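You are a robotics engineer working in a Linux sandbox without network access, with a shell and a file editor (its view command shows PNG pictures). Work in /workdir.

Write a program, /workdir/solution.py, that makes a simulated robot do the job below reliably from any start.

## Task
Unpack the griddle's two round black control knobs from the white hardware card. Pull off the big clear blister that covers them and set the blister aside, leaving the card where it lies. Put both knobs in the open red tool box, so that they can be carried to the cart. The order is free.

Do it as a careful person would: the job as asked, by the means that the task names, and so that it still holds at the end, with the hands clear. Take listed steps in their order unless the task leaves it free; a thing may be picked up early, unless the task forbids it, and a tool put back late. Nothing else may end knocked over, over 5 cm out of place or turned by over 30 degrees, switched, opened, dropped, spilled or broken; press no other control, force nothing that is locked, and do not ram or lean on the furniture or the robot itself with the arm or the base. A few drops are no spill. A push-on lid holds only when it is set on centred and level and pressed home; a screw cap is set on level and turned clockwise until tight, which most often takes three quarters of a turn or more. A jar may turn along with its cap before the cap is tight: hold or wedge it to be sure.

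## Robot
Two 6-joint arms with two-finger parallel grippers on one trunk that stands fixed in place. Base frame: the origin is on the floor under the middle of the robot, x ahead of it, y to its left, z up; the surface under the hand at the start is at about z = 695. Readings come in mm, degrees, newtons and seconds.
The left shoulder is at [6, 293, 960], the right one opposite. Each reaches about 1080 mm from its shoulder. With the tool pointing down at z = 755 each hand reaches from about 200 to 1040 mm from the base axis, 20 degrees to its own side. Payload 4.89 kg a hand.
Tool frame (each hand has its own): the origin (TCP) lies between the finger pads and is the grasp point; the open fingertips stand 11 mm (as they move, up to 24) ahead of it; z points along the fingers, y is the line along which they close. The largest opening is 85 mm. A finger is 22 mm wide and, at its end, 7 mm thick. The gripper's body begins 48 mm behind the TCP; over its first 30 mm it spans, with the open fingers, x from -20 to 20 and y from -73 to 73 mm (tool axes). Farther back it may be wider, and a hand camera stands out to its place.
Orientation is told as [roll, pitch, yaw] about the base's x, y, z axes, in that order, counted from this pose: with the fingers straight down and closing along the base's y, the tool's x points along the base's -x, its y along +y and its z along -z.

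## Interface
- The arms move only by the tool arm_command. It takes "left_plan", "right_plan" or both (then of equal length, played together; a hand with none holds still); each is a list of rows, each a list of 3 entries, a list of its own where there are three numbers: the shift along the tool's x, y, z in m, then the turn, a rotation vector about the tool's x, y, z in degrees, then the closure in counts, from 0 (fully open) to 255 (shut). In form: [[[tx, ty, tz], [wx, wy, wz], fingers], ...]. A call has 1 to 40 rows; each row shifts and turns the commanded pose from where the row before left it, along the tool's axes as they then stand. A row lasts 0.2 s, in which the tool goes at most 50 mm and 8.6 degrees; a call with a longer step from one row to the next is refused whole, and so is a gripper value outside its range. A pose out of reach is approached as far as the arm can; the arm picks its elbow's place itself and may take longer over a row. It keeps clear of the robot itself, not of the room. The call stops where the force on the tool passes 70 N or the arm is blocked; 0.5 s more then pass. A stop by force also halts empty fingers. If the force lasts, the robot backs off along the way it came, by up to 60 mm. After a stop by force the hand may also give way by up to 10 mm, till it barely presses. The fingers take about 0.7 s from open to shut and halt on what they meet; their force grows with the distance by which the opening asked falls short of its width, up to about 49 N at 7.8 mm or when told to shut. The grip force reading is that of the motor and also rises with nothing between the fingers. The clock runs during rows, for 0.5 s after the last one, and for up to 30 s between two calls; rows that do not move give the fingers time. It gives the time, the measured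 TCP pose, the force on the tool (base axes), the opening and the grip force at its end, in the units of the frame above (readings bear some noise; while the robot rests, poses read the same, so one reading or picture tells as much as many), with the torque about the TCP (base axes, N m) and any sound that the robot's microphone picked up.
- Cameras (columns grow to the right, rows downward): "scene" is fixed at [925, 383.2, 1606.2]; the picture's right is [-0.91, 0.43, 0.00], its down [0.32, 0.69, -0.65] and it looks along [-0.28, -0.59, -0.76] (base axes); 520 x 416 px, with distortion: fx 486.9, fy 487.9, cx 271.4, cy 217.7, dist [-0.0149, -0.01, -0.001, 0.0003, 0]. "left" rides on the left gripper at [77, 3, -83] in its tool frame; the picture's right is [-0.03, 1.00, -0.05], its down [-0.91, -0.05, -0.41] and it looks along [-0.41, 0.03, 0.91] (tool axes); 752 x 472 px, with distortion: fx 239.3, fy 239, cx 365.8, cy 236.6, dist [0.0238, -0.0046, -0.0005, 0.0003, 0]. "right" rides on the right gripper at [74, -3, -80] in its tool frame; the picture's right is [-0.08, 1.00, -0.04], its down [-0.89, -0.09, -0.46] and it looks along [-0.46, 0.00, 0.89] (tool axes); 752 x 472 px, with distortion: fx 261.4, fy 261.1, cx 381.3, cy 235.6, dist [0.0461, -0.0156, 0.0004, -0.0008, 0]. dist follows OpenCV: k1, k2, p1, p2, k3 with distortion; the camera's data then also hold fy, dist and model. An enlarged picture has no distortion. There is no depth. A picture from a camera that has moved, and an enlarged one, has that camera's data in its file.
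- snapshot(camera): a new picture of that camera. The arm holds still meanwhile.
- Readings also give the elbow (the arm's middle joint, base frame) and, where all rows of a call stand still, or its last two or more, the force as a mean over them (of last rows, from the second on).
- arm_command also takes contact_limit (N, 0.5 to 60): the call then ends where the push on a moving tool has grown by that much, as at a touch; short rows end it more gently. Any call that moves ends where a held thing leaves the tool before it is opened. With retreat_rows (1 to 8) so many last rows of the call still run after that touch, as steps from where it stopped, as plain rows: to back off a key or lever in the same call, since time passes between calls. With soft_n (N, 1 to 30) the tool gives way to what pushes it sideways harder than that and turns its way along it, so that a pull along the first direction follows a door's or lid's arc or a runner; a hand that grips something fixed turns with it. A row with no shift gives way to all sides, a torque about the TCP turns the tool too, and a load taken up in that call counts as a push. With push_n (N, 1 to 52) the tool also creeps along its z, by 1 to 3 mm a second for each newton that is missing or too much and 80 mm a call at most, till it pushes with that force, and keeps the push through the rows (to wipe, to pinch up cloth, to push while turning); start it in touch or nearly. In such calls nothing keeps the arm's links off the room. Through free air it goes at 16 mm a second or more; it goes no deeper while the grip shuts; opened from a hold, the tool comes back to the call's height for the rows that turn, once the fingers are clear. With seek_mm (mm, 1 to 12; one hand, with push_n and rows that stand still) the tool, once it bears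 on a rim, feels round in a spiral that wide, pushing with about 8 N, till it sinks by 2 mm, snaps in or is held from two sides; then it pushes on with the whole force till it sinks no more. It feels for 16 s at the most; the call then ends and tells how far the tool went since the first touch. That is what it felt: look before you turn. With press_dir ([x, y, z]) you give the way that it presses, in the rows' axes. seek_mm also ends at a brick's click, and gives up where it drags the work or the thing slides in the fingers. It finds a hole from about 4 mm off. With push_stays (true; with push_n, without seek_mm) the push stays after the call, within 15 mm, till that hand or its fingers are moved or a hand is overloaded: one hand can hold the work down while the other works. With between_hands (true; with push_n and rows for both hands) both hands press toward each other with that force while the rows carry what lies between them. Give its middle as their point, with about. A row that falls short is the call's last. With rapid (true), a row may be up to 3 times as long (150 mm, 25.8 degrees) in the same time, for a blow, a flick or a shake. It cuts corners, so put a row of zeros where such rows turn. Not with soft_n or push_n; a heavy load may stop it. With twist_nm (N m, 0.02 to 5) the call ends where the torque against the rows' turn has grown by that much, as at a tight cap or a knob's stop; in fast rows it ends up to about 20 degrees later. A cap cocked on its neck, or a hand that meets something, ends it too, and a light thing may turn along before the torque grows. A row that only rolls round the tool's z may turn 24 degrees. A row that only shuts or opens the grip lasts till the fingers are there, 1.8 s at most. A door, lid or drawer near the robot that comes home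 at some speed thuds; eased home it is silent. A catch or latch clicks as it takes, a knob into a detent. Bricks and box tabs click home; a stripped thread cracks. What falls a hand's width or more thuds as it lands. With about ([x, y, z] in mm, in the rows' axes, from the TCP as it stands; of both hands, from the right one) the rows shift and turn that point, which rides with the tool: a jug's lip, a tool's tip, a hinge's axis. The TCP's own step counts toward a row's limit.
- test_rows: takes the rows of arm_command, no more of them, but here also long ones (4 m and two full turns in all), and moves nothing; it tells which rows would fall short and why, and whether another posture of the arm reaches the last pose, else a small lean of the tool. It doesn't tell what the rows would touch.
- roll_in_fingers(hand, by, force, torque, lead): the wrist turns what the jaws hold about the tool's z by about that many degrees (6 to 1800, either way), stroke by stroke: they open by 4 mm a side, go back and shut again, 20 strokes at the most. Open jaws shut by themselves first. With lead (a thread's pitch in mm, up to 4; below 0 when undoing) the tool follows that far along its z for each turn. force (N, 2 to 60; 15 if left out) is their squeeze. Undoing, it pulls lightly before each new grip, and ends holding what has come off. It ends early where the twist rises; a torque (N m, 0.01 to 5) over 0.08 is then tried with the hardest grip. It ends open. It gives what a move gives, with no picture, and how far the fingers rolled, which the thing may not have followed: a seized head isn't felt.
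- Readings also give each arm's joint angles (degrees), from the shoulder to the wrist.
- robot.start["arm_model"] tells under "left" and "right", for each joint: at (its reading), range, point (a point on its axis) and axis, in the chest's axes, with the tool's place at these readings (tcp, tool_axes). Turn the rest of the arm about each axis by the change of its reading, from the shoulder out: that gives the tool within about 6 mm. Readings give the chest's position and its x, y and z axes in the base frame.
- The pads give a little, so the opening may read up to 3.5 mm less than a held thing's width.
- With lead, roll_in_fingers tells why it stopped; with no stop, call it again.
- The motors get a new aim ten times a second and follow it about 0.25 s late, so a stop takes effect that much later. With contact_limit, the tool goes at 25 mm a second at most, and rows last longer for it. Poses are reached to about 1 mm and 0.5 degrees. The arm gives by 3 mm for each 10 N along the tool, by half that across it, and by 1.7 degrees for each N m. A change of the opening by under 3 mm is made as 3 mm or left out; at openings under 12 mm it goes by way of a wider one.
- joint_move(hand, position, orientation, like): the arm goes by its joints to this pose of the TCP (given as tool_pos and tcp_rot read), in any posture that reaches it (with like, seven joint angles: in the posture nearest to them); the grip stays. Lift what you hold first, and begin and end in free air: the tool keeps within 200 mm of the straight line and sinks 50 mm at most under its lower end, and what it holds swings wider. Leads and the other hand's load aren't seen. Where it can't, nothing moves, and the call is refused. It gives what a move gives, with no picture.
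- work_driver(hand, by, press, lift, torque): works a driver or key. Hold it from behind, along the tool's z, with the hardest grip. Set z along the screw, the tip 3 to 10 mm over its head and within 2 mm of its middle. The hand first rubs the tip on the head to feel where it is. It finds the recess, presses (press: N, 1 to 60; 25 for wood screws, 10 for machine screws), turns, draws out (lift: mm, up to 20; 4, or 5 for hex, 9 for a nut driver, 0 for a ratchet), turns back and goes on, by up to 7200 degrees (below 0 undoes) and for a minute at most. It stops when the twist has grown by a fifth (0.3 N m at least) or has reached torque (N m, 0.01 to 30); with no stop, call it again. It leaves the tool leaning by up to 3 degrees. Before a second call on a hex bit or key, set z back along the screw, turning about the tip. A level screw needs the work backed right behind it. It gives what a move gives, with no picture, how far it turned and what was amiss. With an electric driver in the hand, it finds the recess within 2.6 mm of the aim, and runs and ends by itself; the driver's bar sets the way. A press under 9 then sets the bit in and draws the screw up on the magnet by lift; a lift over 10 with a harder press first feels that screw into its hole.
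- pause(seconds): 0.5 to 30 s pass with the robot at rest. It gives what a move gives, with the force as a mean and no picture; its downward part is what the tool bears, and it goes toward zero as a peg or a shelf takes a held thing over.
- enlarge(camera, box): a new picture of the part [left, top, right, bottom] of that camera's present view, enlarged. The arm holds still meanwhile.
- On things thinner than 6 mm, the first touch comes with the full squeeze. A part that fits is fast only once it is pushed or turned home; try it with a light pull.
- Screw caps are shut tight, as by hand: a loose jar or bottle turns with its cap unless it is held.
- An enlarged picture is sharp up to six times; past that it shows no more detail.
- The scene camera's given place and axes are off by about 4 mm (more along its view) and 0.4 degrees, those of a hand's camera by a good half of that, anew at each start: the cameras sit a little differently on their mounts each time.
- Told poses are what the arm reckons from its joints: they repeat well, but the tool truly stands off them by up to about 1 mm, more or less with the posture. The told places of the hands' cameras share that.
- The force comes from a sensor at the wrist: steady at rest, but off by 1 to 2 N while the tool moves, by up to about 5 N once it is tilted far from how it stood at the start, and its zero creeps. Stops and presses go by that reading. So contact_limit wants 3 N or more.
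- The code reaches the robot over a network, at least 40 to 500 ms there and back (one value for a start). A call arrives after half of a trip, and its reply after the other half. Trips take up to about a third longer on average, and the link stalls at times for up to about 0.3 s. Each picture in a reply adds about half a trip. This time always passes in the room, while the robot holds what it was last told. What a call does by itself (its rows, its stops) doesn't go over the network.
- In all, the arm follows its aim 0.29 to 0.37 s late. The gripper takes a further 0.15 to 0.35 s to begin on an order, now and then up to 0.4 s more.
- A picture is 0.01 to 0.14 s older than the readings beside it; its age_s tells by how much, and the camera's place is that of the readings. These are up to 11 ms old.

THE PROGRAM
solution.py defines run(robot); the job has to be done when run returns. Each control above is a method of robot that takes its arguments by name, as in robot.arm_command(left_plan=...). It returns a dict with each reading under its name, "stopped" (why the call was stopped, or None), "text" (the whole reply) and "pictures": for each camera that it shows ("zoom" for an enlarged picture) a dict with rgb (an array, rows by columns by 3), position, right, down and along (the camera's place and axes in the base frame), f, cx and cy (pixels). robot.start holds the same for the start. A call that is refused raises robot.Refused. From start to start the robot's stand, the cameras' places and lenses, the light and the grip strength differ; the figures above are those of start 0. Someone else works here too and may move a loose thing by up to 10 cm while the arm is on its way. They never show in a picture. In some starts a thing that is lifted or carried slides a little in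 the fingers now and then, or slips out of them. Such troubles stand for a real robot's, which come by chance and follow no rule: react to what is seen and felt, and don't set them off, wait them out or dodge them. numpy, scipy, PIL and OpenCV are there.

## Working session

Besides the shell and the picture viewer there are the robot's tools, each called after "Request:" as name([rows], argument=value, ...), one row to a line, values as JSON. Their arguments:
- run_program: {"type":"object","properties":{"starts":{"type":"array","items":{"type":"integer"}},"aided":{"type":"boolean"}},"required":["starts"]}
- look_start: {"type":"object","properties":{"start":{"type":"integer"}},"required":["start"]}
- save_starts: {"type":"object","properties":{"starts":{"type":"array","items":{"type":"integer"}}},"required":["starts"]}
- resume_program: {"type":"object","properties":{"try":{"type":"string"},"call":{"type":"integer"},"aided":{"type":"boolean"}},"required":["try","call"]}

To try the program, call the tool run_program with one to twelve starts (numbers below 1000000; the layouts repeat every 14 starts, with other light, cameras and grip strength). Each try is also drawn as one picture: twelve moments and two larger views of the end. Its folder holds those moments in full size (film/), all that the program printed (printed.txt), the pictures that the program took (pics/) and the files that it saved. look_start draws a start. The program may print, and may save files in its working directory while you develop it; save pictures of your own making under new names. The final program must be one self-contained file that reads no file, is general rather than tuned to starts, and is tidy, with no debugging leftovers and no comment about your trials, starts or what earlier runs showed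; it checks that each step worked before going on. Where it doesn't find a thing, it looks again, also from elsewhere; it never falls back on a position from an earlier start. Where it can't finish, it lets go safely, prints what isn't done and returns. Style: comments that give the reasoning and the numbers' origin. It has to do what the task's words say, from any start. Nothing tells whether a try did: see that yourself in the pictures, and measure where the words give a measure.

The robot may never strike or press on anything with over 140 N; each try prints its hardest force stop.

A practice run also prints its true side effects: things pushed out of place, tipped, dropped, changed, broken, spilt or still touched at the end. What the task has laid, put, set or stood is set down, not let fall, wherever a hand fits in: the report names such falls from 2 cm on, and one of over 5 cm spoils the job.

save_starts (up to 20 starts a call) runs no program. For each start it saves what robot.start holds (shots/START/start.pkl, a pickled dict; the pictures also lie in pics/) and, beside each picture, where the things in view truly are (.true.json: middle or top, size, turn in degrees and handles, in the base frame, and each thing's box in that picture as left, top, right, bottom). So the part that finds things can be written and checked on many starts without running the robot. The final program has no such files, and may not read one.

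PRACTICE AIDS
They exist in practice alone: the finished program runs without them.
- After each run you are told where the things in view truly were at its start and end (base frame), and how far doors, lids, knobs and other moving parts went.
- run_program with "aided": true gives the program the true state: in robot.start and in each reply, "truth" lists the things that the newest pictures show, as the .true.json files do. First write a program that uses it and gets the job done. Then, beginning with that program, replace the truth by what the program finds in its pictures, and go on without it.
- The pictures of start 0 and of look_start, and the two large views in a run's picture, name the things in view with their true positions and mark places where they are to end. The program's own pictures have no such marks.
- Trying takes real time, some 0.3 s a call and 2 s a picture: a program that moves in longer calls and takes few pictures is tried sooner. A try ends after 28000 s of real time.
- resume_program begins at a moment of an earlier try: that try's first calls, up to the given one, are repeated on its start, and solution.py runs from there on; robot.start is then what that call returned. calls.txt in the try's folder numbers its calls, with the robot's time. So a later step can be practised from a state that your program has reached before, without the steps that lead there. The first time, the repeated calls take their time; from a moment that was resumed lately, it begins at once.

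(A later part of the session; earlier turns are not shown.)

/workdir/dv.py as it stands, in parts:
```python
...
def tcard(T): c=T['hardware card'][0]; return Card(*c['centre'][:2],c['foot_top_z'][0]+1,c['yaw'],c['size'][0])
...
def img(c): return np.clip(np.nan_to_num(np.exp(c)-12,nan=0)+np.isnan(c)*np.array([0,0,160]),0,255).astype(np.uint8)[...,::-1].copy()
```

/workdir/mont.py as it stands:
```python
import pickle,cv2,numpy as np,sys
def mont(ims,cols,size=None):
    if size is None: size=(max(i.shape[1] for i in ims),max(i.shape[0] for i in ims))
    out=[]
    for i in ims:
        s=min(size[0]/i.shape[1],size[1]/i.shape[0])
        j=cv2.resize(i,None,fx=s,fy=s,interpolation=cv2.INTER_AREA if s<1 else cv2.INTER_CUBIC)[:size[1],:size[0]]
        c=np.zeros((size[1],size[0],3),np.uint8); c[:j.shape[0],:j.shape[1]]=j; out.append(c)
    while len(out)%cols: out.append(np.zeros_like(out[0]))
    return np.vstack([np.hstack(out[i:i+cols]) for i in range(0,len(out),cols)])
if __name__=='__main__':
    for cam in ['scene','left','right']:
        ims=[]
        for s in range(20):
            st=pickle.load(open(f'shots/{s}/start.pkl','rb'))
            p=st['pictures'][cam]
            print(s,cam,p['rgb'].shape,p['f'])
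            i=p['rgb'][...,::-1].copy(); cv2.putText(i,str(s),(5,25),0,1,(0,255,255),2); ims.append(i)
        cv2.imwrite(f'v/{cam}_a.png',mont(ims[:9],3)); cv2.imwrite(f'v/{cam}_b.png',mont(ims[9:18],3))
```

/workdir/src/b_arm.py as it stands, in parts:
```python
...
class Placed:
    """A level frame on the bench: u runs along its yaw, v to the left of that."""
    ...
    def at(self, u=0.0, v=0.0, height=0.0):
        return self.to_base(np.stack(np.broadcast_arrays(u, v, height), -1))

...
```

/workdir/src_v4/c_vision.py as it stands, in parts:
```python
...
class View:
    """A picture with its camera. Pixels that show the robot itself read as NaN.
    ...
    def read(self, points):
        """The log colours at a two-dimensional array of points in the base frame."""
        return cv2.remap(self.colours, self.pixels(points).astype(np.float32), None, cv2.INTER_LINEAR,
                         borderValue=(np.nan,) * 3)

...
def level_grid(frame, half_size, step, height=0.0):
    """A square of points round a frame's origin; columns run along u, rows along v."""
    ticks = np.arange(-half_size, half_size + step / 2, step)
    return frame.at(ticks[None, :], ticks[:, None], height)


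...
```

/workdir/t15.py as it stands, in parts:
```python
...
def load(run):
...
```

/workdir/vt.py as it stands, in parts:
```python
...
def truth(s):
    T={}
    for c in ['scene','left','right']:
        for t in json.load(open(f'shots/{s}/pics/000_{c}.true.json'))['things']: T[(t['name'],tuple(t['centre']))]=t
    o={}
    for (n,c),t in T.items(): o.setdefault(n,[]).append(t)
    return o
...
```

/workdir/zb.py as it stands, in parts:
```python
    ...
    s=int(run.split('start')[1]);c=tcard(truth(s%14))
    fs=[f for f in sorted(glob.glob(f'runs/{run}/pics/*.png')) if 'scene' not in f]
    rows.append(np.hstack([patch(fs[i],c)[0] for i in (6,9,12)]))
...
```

View /workdir/zb.png

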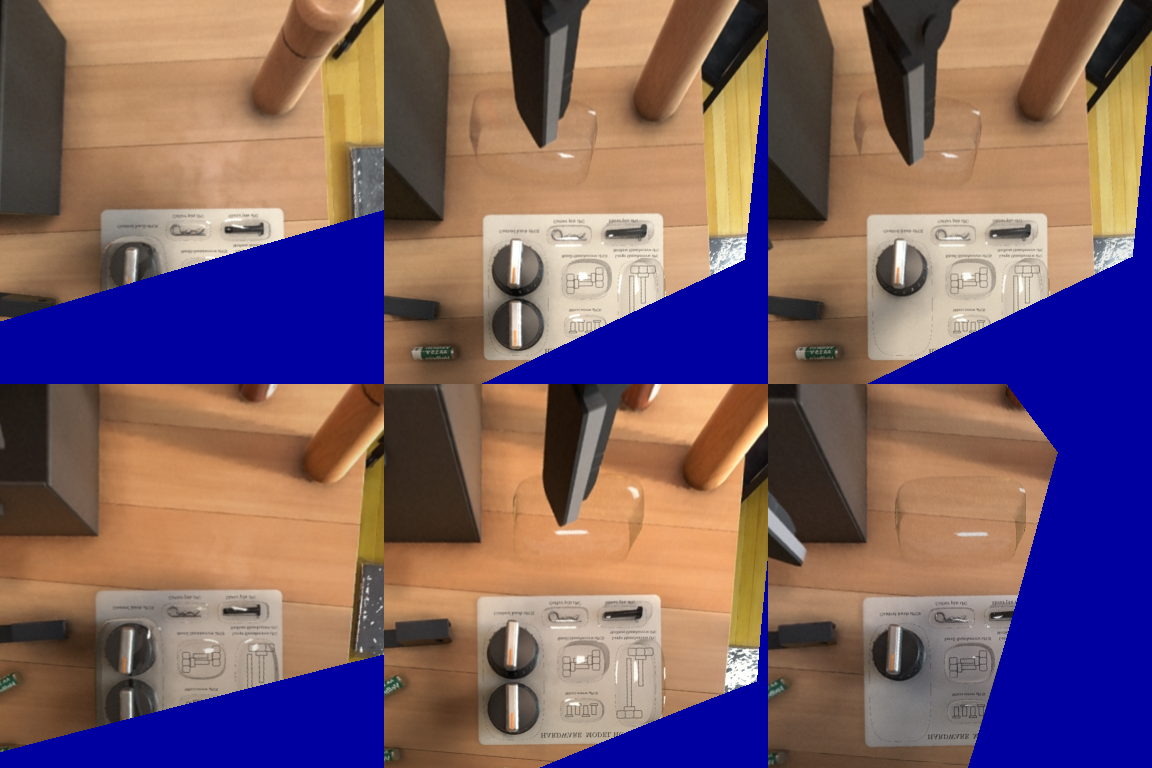

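Request:
run_program(starts=[49,50,51,52,53,54,55,56,57,58])

```text
start 49: the program ran to its end; ended at 245 s after 105 calls; force stops 0; side effects: none; picture: runs/029_start49/film.png
truly, at the start (base frame, mm): hardware card middle [594.0, -9.0, 721.0], turned 137.0 degrees; control knob middle [612.0, -89.0, 727.0], turned 173.0 degrees; tool box middle [956.0, -95.0, 768.0], turned -40.0 degrees; control knob middle [657.0, -41.0, 727.0], turned 94.0 degrees; cross screwdriver middle [473.0, -320.0, 721.0], turned 56.0 degrees; pliers middle [605.0, -329.0, 715.0], turned 32.0 degrees; lid middle [777.0, -382.0, 797.0], turned 118.0 degrees; penlight battery middle [633.0, -230.0, 713.0], turned 26.0 degrees; shear pin blister middle [590.0, 81.0, 716.0], turned 137.0 degrees; spanner middle [614.0, -433.0, 710.0], turned 67.0 degrees; shear pin middle [593.0, 80.0, 713.0], turned -44.0 degrees; instruction sheet middle [387.0, -175.0, 707.0], its own corners [[555.0, -159.0, 707.0], [414.0, -8.0, 707.0], [219.0, -190.0, 707.0], [360.0, -341.0, 707.0]], 100% lying open; penlight battery middle [681.0, -198.0, 713.0], turned 4.0 degrees; shelf screw middle [715.0, -281.0, 711.0], turned 120.0 degrees; torch middle [683.0, -474.0, 728.0], turned 72.0 degrees; cotter pin blister middle [640.0, 34.0, 712.0], turned 137.0 degrees
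truly, at the end (base frame, mm): hardware card middle [594.0, -11.0, 721.0], turned 137.0 degrees; control knob middle [870.0, -22.0, 730.0], turned -94.0 degrees; tool box middle [956.0, -95.0, 768.0], turned -40.0 degrees; control knob middle [932.0, -74.0, 730.0], turned 97.0 degrees; lid middle [770.0, -650.0, 983.0], turned 135.0 degrees; cross screwdriver middle [473.0, -320.0, 721.0], turned 56.0 degrees; spanner middle [614.0, -433.0, 710.0], turned 67.0 degrees; pliers middle [605.0, -329.0, 715.0], turned 32.0 degrees
truly, parts that move: sprung leg of the cotter pin turns from 0 (shut) to 12 (open) degrees: -0 at the start, -0 to -0 on the way, -0 at the end; left tool box latch turns from 0 (shut) to 80 (open) degrees: 80 at the start, 80 to 80 on the way, 80 at the end; right tool box latch turns from 0 (shut) to 80 (open) degrees: 80 at the start, 80 to 80 on the way, 80 at the end; tool box lid turns from 0 (shut) to 105 (open) degrees: 105 at the start, 105 to 105 on the way, 105 at the end
Done: the blister lies aside and both knobs are in the tool box.

start 50: the program ran to its end; ended at 215 s after 105 calls; force stops 0; side effects: none; picture: runs/029_start50/film.png
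truly, at the start (base frame, mm): hardware card middle [586.0, 43.0, 792.0], turned 132.0 degrees; control knob middle [598.0, -45.0, 799.0], turned 132.0 degrees; tool box middle [1015.0, -6.0, 839.0], turned -37.0 degrees; control knob middle [654.0, 7.0, 799.0], turned 142.0 degrees; lid middle [703.0, -247.0, 875.0], turned -138.0 degrees; shear pin blister middle [590.0, 140.0, 787.0], turned 132.0 degrees; shear pin middle [593.0, 139.0, 783.0], turned -49.0 degrees; spice jar middle [703.0, -247.0, 829.0], turned -138.0 degrees; cross screwdriver middle [553.0, -275.0, 793.0], turned 82.0 degrees; cotter pin blister middle [640.0, 85.0, 782.0], turned 132.0 degrees; sprung leg of the cotter pin middle [639.0, 86.0, 779.0], turned to -0.0 degrees (shut 0.0, open 12.0); cotter pin middle [641.0, 85.0, 779.0], turned -25.0 degrees; penlight battery middle [647.0, -184.0, 784.0], turned 36.0 degrees; instruction sheet middle [401.0, -167.0, 777.0], its own corners [[583.0, -136.0, 777.0], [417.0, 16.0, 777.0], [220.0, -198.0, 777.0], [386.0, -350.0, 777.0]], 100% lying open; knob blister middle [624.0, -21.0, 801.0], turned 132.0 degrees; penlight battery middle [697.0, -159.0, 784.0], turned 18.0 degrees
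truly, at the end (base frame, mm): hardware card middle [587.0, 42.0, 792.0], turned 132.0 degrees; control knob middle [887.0, 58.0, 801.0], turned -116.0 degrees; tool box middle [1015.0, -6.0, 839.0], turned -37.0 degrees; control knob middle [994.0, 20.0, 801.0], turned -44.0 degrees; pliers middle [600.0, -368.0, 784.0], turned 70.0 degrees; cross screwdriver middle [553.0, -275.0, 793.0], turned 82.0 degrees
truly, parts that move: sprung leg of the cotter pin turns from 0 (shut) to 12 (open) degrees: -0 at the start, -0 to -0 on the way, -0 at the end; left tool box latch turns from 0 (shut) to 80 (open) degrees: 80 at the start, 80 to 80 on the way, 80 at the end; right tool box latch turns from 0 (shut) to 80 (open) degrees: 80 at the start, 80 to 80 on the way, 80 at the end; tool box lid turns from 0 (shut) to 105 (open) degrees: 105 at the start, 105 to 105 on the way, 105 at the end
Done: the blister lies aside and both knobs are in the tool box.

start 51: the program ran to its end; ended at 229 s after 104 calls; force stops 0; side effects: none; picture: runs/029_start51/film.png
truly, at the start (base frame, mm): hardware card middle [476.0, 476.0, 800.0], turned -169.0 degrees; control knob middle [557.0, 442.0, 807.0], turned -169.0 degrees; tool box middle [818.0, 743.0, 856.0], turned -3.0 degrees; control knob middle [543.0, 511.0, 807.0], turned -121.0 degrees; instruction sheet middle [443.0, 184.0, 784.0], its own corners [[562.0, 331.0, 785.0], [330.0, 335.0, 785.0], [325.0, 36.0, 784.0], [556.0, 32.0, 784.0]], 100% lying open; cross screwdriver middle [638.0, 182.0, 801.0], turned 107.0 degrees; shear pin blister middle [396.0, 529.0, 795.0], turned -169.0 degrees
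truly, at the end (base frame, mm): hardware card middle [476.0, 477.0, 800.0], turned -169.0 degrees; control knob middle [800.0, 739.0, 810.0], turned 115.0 degrees; tool box middle [818.0, 743.0, 856.0], turned -3.0 degrees; control knob middle [705.0, 742.0, 810.0], turned 75.0 degrees; shear pin blister middle [396.0, 530.0, 795.0], turned -169.0 degrees; salt mill middle [328.0, 687.0, 881.0], turned -12.0 degrees; cotter pin blister middle [468.0, 545.0, 790.0], turned -169.0 degrees; shear pin middle [398.0, 532.0, 792.0], turned 10.0 degrees; sprung leg of the cotter pin middle [466.0, 544.0, 786.0], turned to -0.0 degrees (shut 0.0, open 12.0); cotter pin middle [468.0, 546.0, 786.0], turned 6.0 degrees; knob blister middle [514.0, 636.0, 809.0], turned -78.0 degrees; left tool box latch middle [697.0, 614.0, 887.0], turned to 80.0 degrees (shut 0.0, open 80.0)
truly, parts that move: sprung leg of the cotter pin turns from 0 (shut) to 12 (open) degrees: -0 at the start, -0 to -0 on the way, -0 at the end; left tool box latch turns from 0 (shut) to 80 (open) degrees: 80 at the start, 80 to 80 on the way, 80 at the end; tool box lid turns from 0 (shut) to 105 (open) degrees: 105 at the start, 105 to 105 on the way, 105 at the end; right tool box latch turns from 0 (shut) to 80 (open) degrees: 80 at the start, 80 to 80 on the way, 80 at the end
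Done: the blister lies aside and both knobs are in the tool box.

start 52: the program ran to its end; ended at 217 s after 106 calls; force stops 0; side effects: none; picture: runs/029_start52/film.png
truly, at the start (base frame, mm): hardware card middle [579.0, 13.0, 719.0], turned 129.0 degrees; control knob middle [585.0, -67.0, 724.0], turned 96.0 degrees; tool box middle [988.0, -47.0, 768.0], turned -43.0 degrees; control knob middle [635.0, -27.0, 724.0], turned 133.0 degrees; lid middle [786.0, -617.0, 969.0], turned 136.0 degrees; salt mill middle [774.0, -326.0, 789.0], turned -176.0 degrees; torch middle [677.0, -454.0, 725.0], turned 62.0 degrees; shear pin blister middle [588.0, 100.0, 714.0], turned 129.0 degrees; pliers middle [598.0, -318.0, 712.0], turned 47.0 degrees; spanner middle [640.0, -369.0, 707.0], turned 51.0 degrees; shear pin middle [590.0, 99.0, 711.0], turned -53.0 degrees; sunflower oil bottle middle [786.0, -617.0, 839.0], turned 136.0 degrees; shelf screw middle [728.0, -255.0, 709.0], turned 121.0 degrees; shelf screw middle [754.0, -264.0, 709.0], turned -174.0 degrees; cotter pin blister middle [630.0, 48.0, 709.0], turned 129.0 degrees; cross screwdriver middle [518.0, -248.0, 719.0], turned 53.0 degrees
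truly, at the end (base frame, mm): hardware card middle [580.0, 12.0, 719.0], turned 129.0 degrees; control knob middle [899.0, 26.0, 727.0], turned -165.0 degrees; tool box middle [988.0, -47.0, 768.0], turned -43.0 degrees; control knob middle [977.0, -19.0, 727.0], turned -31.0 degrees; lid middle [786.0, -617.0, 969.0], turned 136.0 degrees
truly, parts that move: sprung leg of the cotter pin turns from 0 (shut) to 12 (open) degrees: -0 at the start, -0 to -0 on the way, -0 at the end; left tool box latch turns from 0 (shut) to 80 (open) degrees: 80 at the start, 80 to 80 on the way, 80 at the end; right tool box latch turns from 0 (shut) to 80 (open) degrees: 80 at the start, 80 to 80 on the way, 80 at the end; tool box lid turns from 0 (shut) to 105 (open) degrees: 105 at the start, 105 to 105 on the way, 105 at the end
Done: the blister lies aside and both knobs are in the tool box.

start 53: the program ran to its end; ended at 261 s after 105 calls; force stops 0; side effects: none; picture: runs/029_start53/film.png
truly, at the start (base frame, mm): hardware card middle [586.0, 7.0, 705.0], turned 141.0 degrees; control knob middle [608.0, -67.0, 711.0], turned 141.0 degrees; tool box middle [969.0, -26.0, 751.0], turned -37.0 degrees; control knob middle [647.0, -19.0, 711.0], turned 168.0 degrees; shear pin blister middle [576.0, 91.0, 700.0], turned 141.0 degrees; shear pin middle [579.0, 91.0, 697.0], turned -41.0 degrees; cross screwdriver middle [567.0, -289.0, 707.0], turned 41.0 degrees; cotter pin blister middle [626.0, 50.0, 696.0], turned 141.0 degrees; sprung leg of the cotter pin middle [626.0, 51.0, 693.0], turned to -0.0 degrees (shut 0.0, open 12.0); penlight battery middle [638.0, -178.0, 698.0], turned 58.0 degrees; cotter pin middle [627.0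, 51.0, 693.0], turned -19.0 degrees; instruction sheet middle [414.0, -155.0, 691.0], its own corners [[577.0, -127.0, 691.0], [428.0, 10.0, 692.0], [251.0, -183.0, 691.0], [400.0, -320.0, 691.0]], 100% lying open; pliers middle [627.0, -314.0, 698.0], turned 51.0 degrees; knob blister middle [627.0, -43.0, 713.0], turned 141.0 degrees; penlight battery middle [686.0, -196.0, 698.0], turned 3.0 degrees; spanner middle [662.0, -372.0, 694.0], turned 49.0 degrees
truly, at the end (base frame, mm): hardware card middle [586.0, 6.0, 705.0], turned 141.0 degrees; control knob middle [897.0, 24.0, 714.0], turned -57.0 degrees; tool box middle [969.0, -26.0, 751.0], turned -37.0 degrees; control knob middle [982.0, -8.0, 714.0], turned 10.0 degrees; lid middle [826.0, -591.0, 929.0], turned 140.0 degrees; cross screwdriver middle [567.0, -289.0, 707.0], turned 41.0 degrees
truly, parts that move: sprung leg of the cotter pin turns from 0 (shut) to 12 (open) degrees: -0 at the start, -0 to -0 on the way, -0 at the end; left tool box latch turns from 0 (shut) to 80 (open) degrees: 80 at the start, 80 to 80 on the way, 80 at the end; right tool box latch turns from 0 (shut) to 80 (open) degrees: 80 at the start, 80 to 80 on the way, 80 at the end; tool box lid turns from 0 (shut) to 105 (open) degrees: 105 at the start, 105 to 105 on the way, 105 at the end
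Done: the blister lies aside and both knobs are in the tool box.

start 54: the program ran to its end; ended at 228 s after 106 calls; force stops 0; side effects: none; picture: runs/029_start54/film.png
truly, at the start (base frame, mm): hardware card middle [461.0, 457.0, 820.0], turned 167.0 degrees; control knob middle [522.0, 391.0, 827.0], turned 167.0 degrees; tool box middle [827.0, 686.0, 871.0], turned 7.0 degrees; control knob middle [538.0, 461.0, 827.0], turned 171.0 degrees; knob blister middle [530.0, 426.0, 829.0], turned 167.0 degrees; shear pin blister middle [408.0, 539.0, 815.0], turned 167.0 degrees
truly, at the end (base frame, mm): hardware card middle [461.0, 458.0, 820.0], turned 167.0 degrees; control knob middle [789.0, 688.0, 830.0], turned 52.0 degrees; tool box middle [827.0, 686.0, 871.0], turned 7.0 degrees; control knob middle [686.0, 656.0, 830.0], turned 22.0 degrees; shear pin blister middle [408.0, 541.0, 815.0], turned 167.0 degrees; knob blister middle [495.0, 621.0, 827.0], turned -103.0 degrees; shear pin middle [411.0, 541.0, 811.0], turned -14.0 degrees; left tool box latch middle [721.0, 531.0, 900.0], turned to 80.0 degrees (shut 0.0, open 80.0); lid middle [429.0, 801.0, 905.0], turned -37.0 degrees
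truly, parts that move: sprung leg of the cotter pin turns from 0 (shut) to 12 (open) degrees: -0 at the start, -0 to -0 on the way, -0 at the end; left tool box latch turns from 0 (shut) to 80 (open) degrees: 80 at the start, 80 to 80 on the way, 80 at the end; tool box lid turns from 0 (shut) to 105 (open) degrees: 105 at the start, 105 to 105 on the way, 105 at the end; right tool box latch turns from 0 (shut) to 80 (open) degrees: 80 at the start, 80 to 80 on the way, 80 at the end
Done: the blister lies aside and both knobs are in the tool box.

start 55: the program ran to its end; ended at 236 s after 108 calls; force stops 0; side effects: none; picture: runs/029_start55/film.png
truly, at the start (base frame, mm): hardware card middle [459.0, 466.0, 798.0], turned 178.0 degrees; control knob middle [526.0, 407.0, 805.0], turned 123.0 degrees; tool box middle [827.0, 718.0, 856.0], turned -1.0 degrees; control knob middle [535.0, 485.0, 805.0], turned -178.0 degrees; knob blister middle [533.0, 449.0, 807.0], turned 178.0 degrees; shear pin blister middle [391.0, 538.0, 793.0], turned 178.0 degrees; shear pin middle [393.0, 540.0, 790.0], turned -3.0 degrees; cotter pin blister middle [467.0, 535.0, 788.0], turned 178.0 degrees; cotter pin middle [467.0, 536.0, 785.0], turned 24.0 degrees; sprung leg of the cotter pin middle [465.0, 536.0, 785.0], turned to -0.0 degrees (shut 0.0, open 12.0); left tool box latch middle [705.0, 585.0, 887.0], turned to 80.0 degrees (shut 0.0, open 80.0); salt shaker middle [528.0, 679.0, 830.0], turned -59.0 degrees
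truly, at the end (base frame, mm): hardware card middle [459.0, 468.0, 798.0], turned 178.0 degrees; control knob middle [699.0, 717.0, 809.0], turned -127.0 degrees; tool box middle [827.0, 718.0, 856.0], turned -1.0 degrees; control knob middle [796.0, 705.0, 809.0], turned 103.0 degrees; shear pin blister middle [391.0, 541.0, 793.0], turned 178.0 degrees; cotter pin blister middle [467.0, 538.0, 788.0], turned 178.0 degrees; knob blister middle [434.0, 636.0, 806.0], turned -112.0 degrees; shear pin middle [395.0, 541.0, 790.0], turned -4.0 degrees; cotter pin middle [468.0, 539.0, 785.0], turned -6.0 degrees; sprung leg of the cotter pin middle [465.0, 538.0, 785.0], turned to -0.0 degrees (shut 0.0, open 12.0); left tool box latch middle [705.0, 585.0, 887.0], turned to 80.0 degrees (shut 0.0, open 80.0); salt shaker middle [528.0, 679.0, 830.0], turned -59.0 degrees
truly, parts that move: sprung leg of the cotter pin turns from 0 (shut) to 12 (open) degrees: -0 at the start, -0 to -0 on the way, -0 at the end; left tool box latch turns from 0 (shut) to 80 (open) degrees: 80 at the start, 80 to 80 on the way, 80 at the end; tool box lid turns from 0 (shut) to 105 (open) degrees: 105 at the start, 105 to 105 on the way, 105 at the end; right tool box latch turns from 0 (shut) to 80 (open) degrees: 80 at the start, 80 to 80 on the way, 80 at the end
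Done: the blister lies aside and both knobs are in the tool box.

start 56: the program ran to its end; ended at 244 s after 105 calls; force stops 0; side effects: none; picture: runs/029_start56/film.png
truly, at the start (base frame, mm): hardware card middle [590.0, -81.0, 710.0], turned 138.0 degrees; control knob middle [608.0, -156.0, 715.0], turned 138.0 degrees; tool box middle [959.0, -199.0, 760.0], turned -46.0 degrees; control knob middle [650.0, -110.0, 715.0], turned 142.0 degrees; lid middle [714.0, -456.0, 784.0], turned 66.0 degrees; shear pin blister middle [585.0, 4.0, 705.0], turned 138.0 degrees; lid middle [711.0, -728.0, 945.0], turned 129.0 degrees; shear pin middle [588.0, 3.0, 701.0], turned -44.0 degrees; spice jar middle [714.0, -456.0, 742.0], turned 66.0 degrees; cotter pin blister middle [633.0, -40.0, 700.0], turned 138.0 degrees; sprung leg of the cotter pin middle [633.0, -39.0, 697.0], turned to -0.0 degrees (shut 0.0, open 12.0); cotter pin middle [634.0, -39.0, 697.0], turned -22.0 degrees; spanner middle [610.0, -449.0, 698.0], turned 50.0 degrees; pliers middle [537.0, -427.0, 703.0], turned 32.0 degrees; penlight battery middle [599.0, -309.0, 702.0], turned 7.0 degrees; shelf screw middle [696.0, -361.0, 699.0], turned 114.0 degrees
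truly, at the end (base frame, mm): hardware card middle [590.0, -81.0, 710.0], turned 138.0 degrees; control knob middle [899.0, -128.0, 718.0], turned 44.0 degrees; tool box middle [959.0, -199.0, 760.0], turned -46.0 degrees; control knob middle [949.0, -196.0, 718.0], turned 78.0 degrees; lid middle [711.0, -728.0, 945.0], turned 129.0 degrees; pliers middle [537.0, -427.0, 703.0], turned 32.0 degrees; cross screwdriver middle [453.0, -359.0, 709.0], turned 27.0 degrees; lid middle [714.0, -456.0, 784.0], turned 66.0 degrees; torch middle [596.0, -548.0, 715.0], turned 19.0 degrees; spanner middle [610.0, -449.0, 698.0], turned 50.0 degrees
truly, parts that move: sprung leg of the cotter pin turns from 0 (shut) to 12 (open) degrees: -0 at the start, -0 to -0 on the way, -0 at the end; left tool box latch turns from 0 (shut) to 80 (open) degrees: 80 at the start, 80 to 80 on the way, 80 at the end; tool box lid turns from 0 (shut) to 105 (open) degrees: 105 at the start, 105 to 105 on the way, 105 at the end; right tool box latch turns from 0 (shut) to 80 (open) degrees: 80 at the start, 80 to 80 on the way, 80 at the end; right bench drawer slides from 0 (shut) to 311 (open) mm: 0 at the start, 0 to 0 on the way, 0 at the end
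Done: the blister lies aside and both knobs are in the tool box.

start 57: the program ran to its end; ended at 246 s after 109 calls; force stops 0; side effects: none; picture: runs/029_start57/film.png
truly, at the start (base frame, mm): hardware card middle [421.0, 482.0, 823.0], turned -172.0 degrees; control knob middle [500.0, 443.0, 830.0], turned -172.0 degrees; tool box middle [737.0, 782.0, 878.0], turned 6.0 degrees; control knob middle [491.0, 513.0, 830.0], turned -168.0 degrees; knob blister middle [495.0, 478.0, 832.0], turned -172.0 degrees
truly, at the end (base frame, mm): hardware card middle [421.0, 485.0, 823.0], turned -173.0 degrees; control knob middle [699.0, 748.0, 833.0], turned 125.0 degrees; tool box middle [737.0, 782.0, 878.0], turned 6.0 degrees; control knob middle [622.0, 800.0, 833.0], turned 20.0 degrees; left tool box latch middle [638.0, 630.0, 908.0], turned to 80.0 degrees (shut 0.0, open 80.0); cotter pin blister middle [417.0, 553.0, 812.0], turned -173.0 degrees; cotter pin middle [417.0, 554.0, 809.0], turned 6.0 degrees; shear pin blister middle [344.0, 543.0, 818.0], turned -173.0 degrees; sprung leg of the cotter pin middle [415.0, 553.0, 809.0], turned to -0.0 degrees (shut 0.0, open 12.0); shear pin middle [345.0, 544.0, 814.0], turned 7.0 degrees; knob blister middle [391.0, 689.0, 831.0], turned -172.0 degrees; penlight battery middle [613.0, 421.0, 814.0], turned 106.0 degrees; tank hook middle [633.0, 536.0, 823.0], turned 121.0 degrees
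truly, parts that move: sprung leg of the cotter pin turns from 0 (shut) to 12 (open) degrees: -0 at the start, -0 to -0 on the way, -0 at the end; left tool box latch turns from 0 (shut) to 80 (open) degrees: 80 at the start, 80 to 80 on the way, 80 at the end; tool box lid turns from 0 (shut) to 105 (open) degrees: 105 at the start, 105 to 105 on the way, 105 at the end; right tool box latch turns from 0 (shut) to 80 (open) degrees: 80 at the start, 80 to 80 on the way, 80 at the end
Done: the blister lies aside and both knobs are in the tool box.

start 58: the program ran to its end; ended at 246 s after 122 calls; force stops 0; side effects: none; picture: runs/029_start58/film.png
truly, at the start (base frame, mm): hardware card middle [622.0, -17.0, 781.0], turned 139.0 degrees; control knob middle [643.0, -99.0, 788.0], turned 139.0 degrees; tool box middle [1044.0, -118.0, 828.0], turned -39.0 degrees; control knob middle [688.0, -48.0, 788.0], turned 143.0 degrees; cross screwdriver middle [518.0, -337.0, 783.0], turned 31.0 degrees; salt mill middle [701.0, 228.0, 860.0], turned -51.0 degrees; penlight battery middle [656.0, -313.0, 773.0], turned -24.0 degrees; pliers middle [601.0, -451.0, 774.0], turned 70.0 degrees; spanner middle [692.0, -442.0, 769.0], turned 52.0 degrees; torch middle [721.0, -509.0, 788.0], turned 46.0 degrees; shelf screw middle [767.0, -319.0, 770.0], turned 121.0 degrees; penlight battery middle [700.0, -194.0, 773.0], turned 48.0 degrees; instruction sheet middle [406.0, -211.0, 766.0], its own corners [[589.0, -190.0, 766.0], [431.0, -29.0, 766.0], [223.0, -232.0, 766.0], [381.0, -393.0, 766.0]], 100% lying open; shear pin blister middle [616.0, 75.0, 776.0], turned 139.0 degrees; shear pin middle [619.0, 75.0, 773.0], turned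 -43.0 degrees; shelf screw middle [797.0, -329.0, 770.0], turned -174.0 degrees
truly, at the end (base frame, mm): hardware card middle [623.0, -18.0, 781.0], turned 138.0 degrees; control knob middle [1013.0, -125.0, 790.0], turned 134.0 degrees; tool box middle [1044.0, -118.0, 828.0], turned -39.0 degrees; control knob middle [926.0, -51.0, 790.0], turned -25.0 degrees; cross screwdriver middle [518.0, -337.0, 783.0], turned 31.0 degrees; pliers middle [601.0, -451.0, 774.0], turned 70.0 degrees
truly, parts that move: sprung leg of the cotter pin turns from 0 (shut) to 12 (open) degrees: -0 at the start, -0 to -0 on the way, -0 at the end; left tool box latch turns from 0 (shut) to 80 (open) degrees: 80 at the start, 80 to 80 on the way, 80 at the end; right tool box latch turns from 0 (shut) to 80 (open) degrees: 80 at the start, 80 to 80 on the way, 80 at the end; tool box lid turns from 0 (shut) to 105 (open) degrees: 105 at the start, 105 to 105 on the way, 105 at the end
Trying again: the load slipped out of the fingers.
Trying again: the load slipped out of the fingers.
Done: the blister lies aside and both knobs are in the tool box.
```

```bash
cd /workdir; cat > zb2.py <<'E'
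from dv import *
import json,glob
def patch(f,c):
    m=json.load(open(f[:-4]+'.json'));m['rgb']=cv2.imread(f)[...,::-1]
    v=View('x',m,np.zeros(6),[]);return img(v.read(level_grid(Placed(*c.at(0,-110),c.yaw),230,1.2,15)))
P=[]
for run in sys.argv[1:]:
    s=int(run.split('start')[1]);c=tcard(truth(s%14))
    fs=[f for f in sorted(glob.glob(f'runs/{run}/pics/*.png')) if 'scene' not in f]
    p=patch(fs[9],c);cv2.putText(p,str(s),(5,25),0,.8,(255,255,255),2);P.append(p)
cv2.imwrite('zb2.png',np.vstack([np.hstack(P[i:i+3]) for i in range(0,len(P),3)]))
E
python zb2.py 029_start{49,50,52,53,56,58}; cat runs/029_start58/printed.txt; sed -n '60,160p' runs/029_start58/calls.txt | cut -c1-150
```

```text
Trying again: the load slipped out of the fingers.
Trying again: the load slipped out of the fingers.
Done: the blister lies aside and both knobs are in the tool box.
60 116.6 s snapshot
61 123.4 s arm_command
62 123.5 s snapshot
63 127.7 s arm_command
64 127.7 s snapshot
65 130.8 s arm_command
66 130.8 s snapshot
67 135.3 s arm_command
68 137.2 s arm_command
69 137.3 s snapshot
70 139.5 s arm_command
71 142.0 s arm_command
72 144.1 s arm_command
73 146.6 s arm_command
74 147.4 s arm_command
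75 149.7 s arm_command
76 154.5 s arm_command
77 156.2 s arm_command
78 156.3 s snapshot
79 156.4 s snapshot
80 159.1 s arm_command
81 160.2 s arm_command
82 161.1 s arm_command
83 162.0 s arm_command
84 163.3 s arm_command
85 165.2 s arm_command
86 166.9 s arm_command
87 166.9 s snapshot
88 167.1 s snapshot
89 169.5 s arm_command
90 175.6 s arm_command
91 177.4 s arm_command
92 177.5 s snapshot
93 181.5 s arm_command
94 183.4 s arm_command
95 183.5 s snapshot
96 185.8 s arm_command
97 188.3 s arm_command
98 190.3 s arm_command
99 192.8 s arm_command
100 193.7 s arm_command
101 196.0 s arm_command
102 202.9 s arm_command
103 204.5 s arm_command
104 204.6 s snapshot
105 204.8 s snapshot
106 213.0 s arm_command
107 214.1 s arm_command
108 217.1 s arm_command
109 218.0 s arm_command
110 219.3 s arm_command
111 221.2 s arm_command
112 223.7 s arm_command
113 225.3 s arm_command
114 225.4 s snapshot
115 225.6 s snapshot
116 231.0 s arm_command
117 236.7 s arm_command
118 238.6 s arm_command
119 238.7 s snapshot
120 241.5 s arm_command
121 241.6 s snapshot
122 246.3 s arm_command
```

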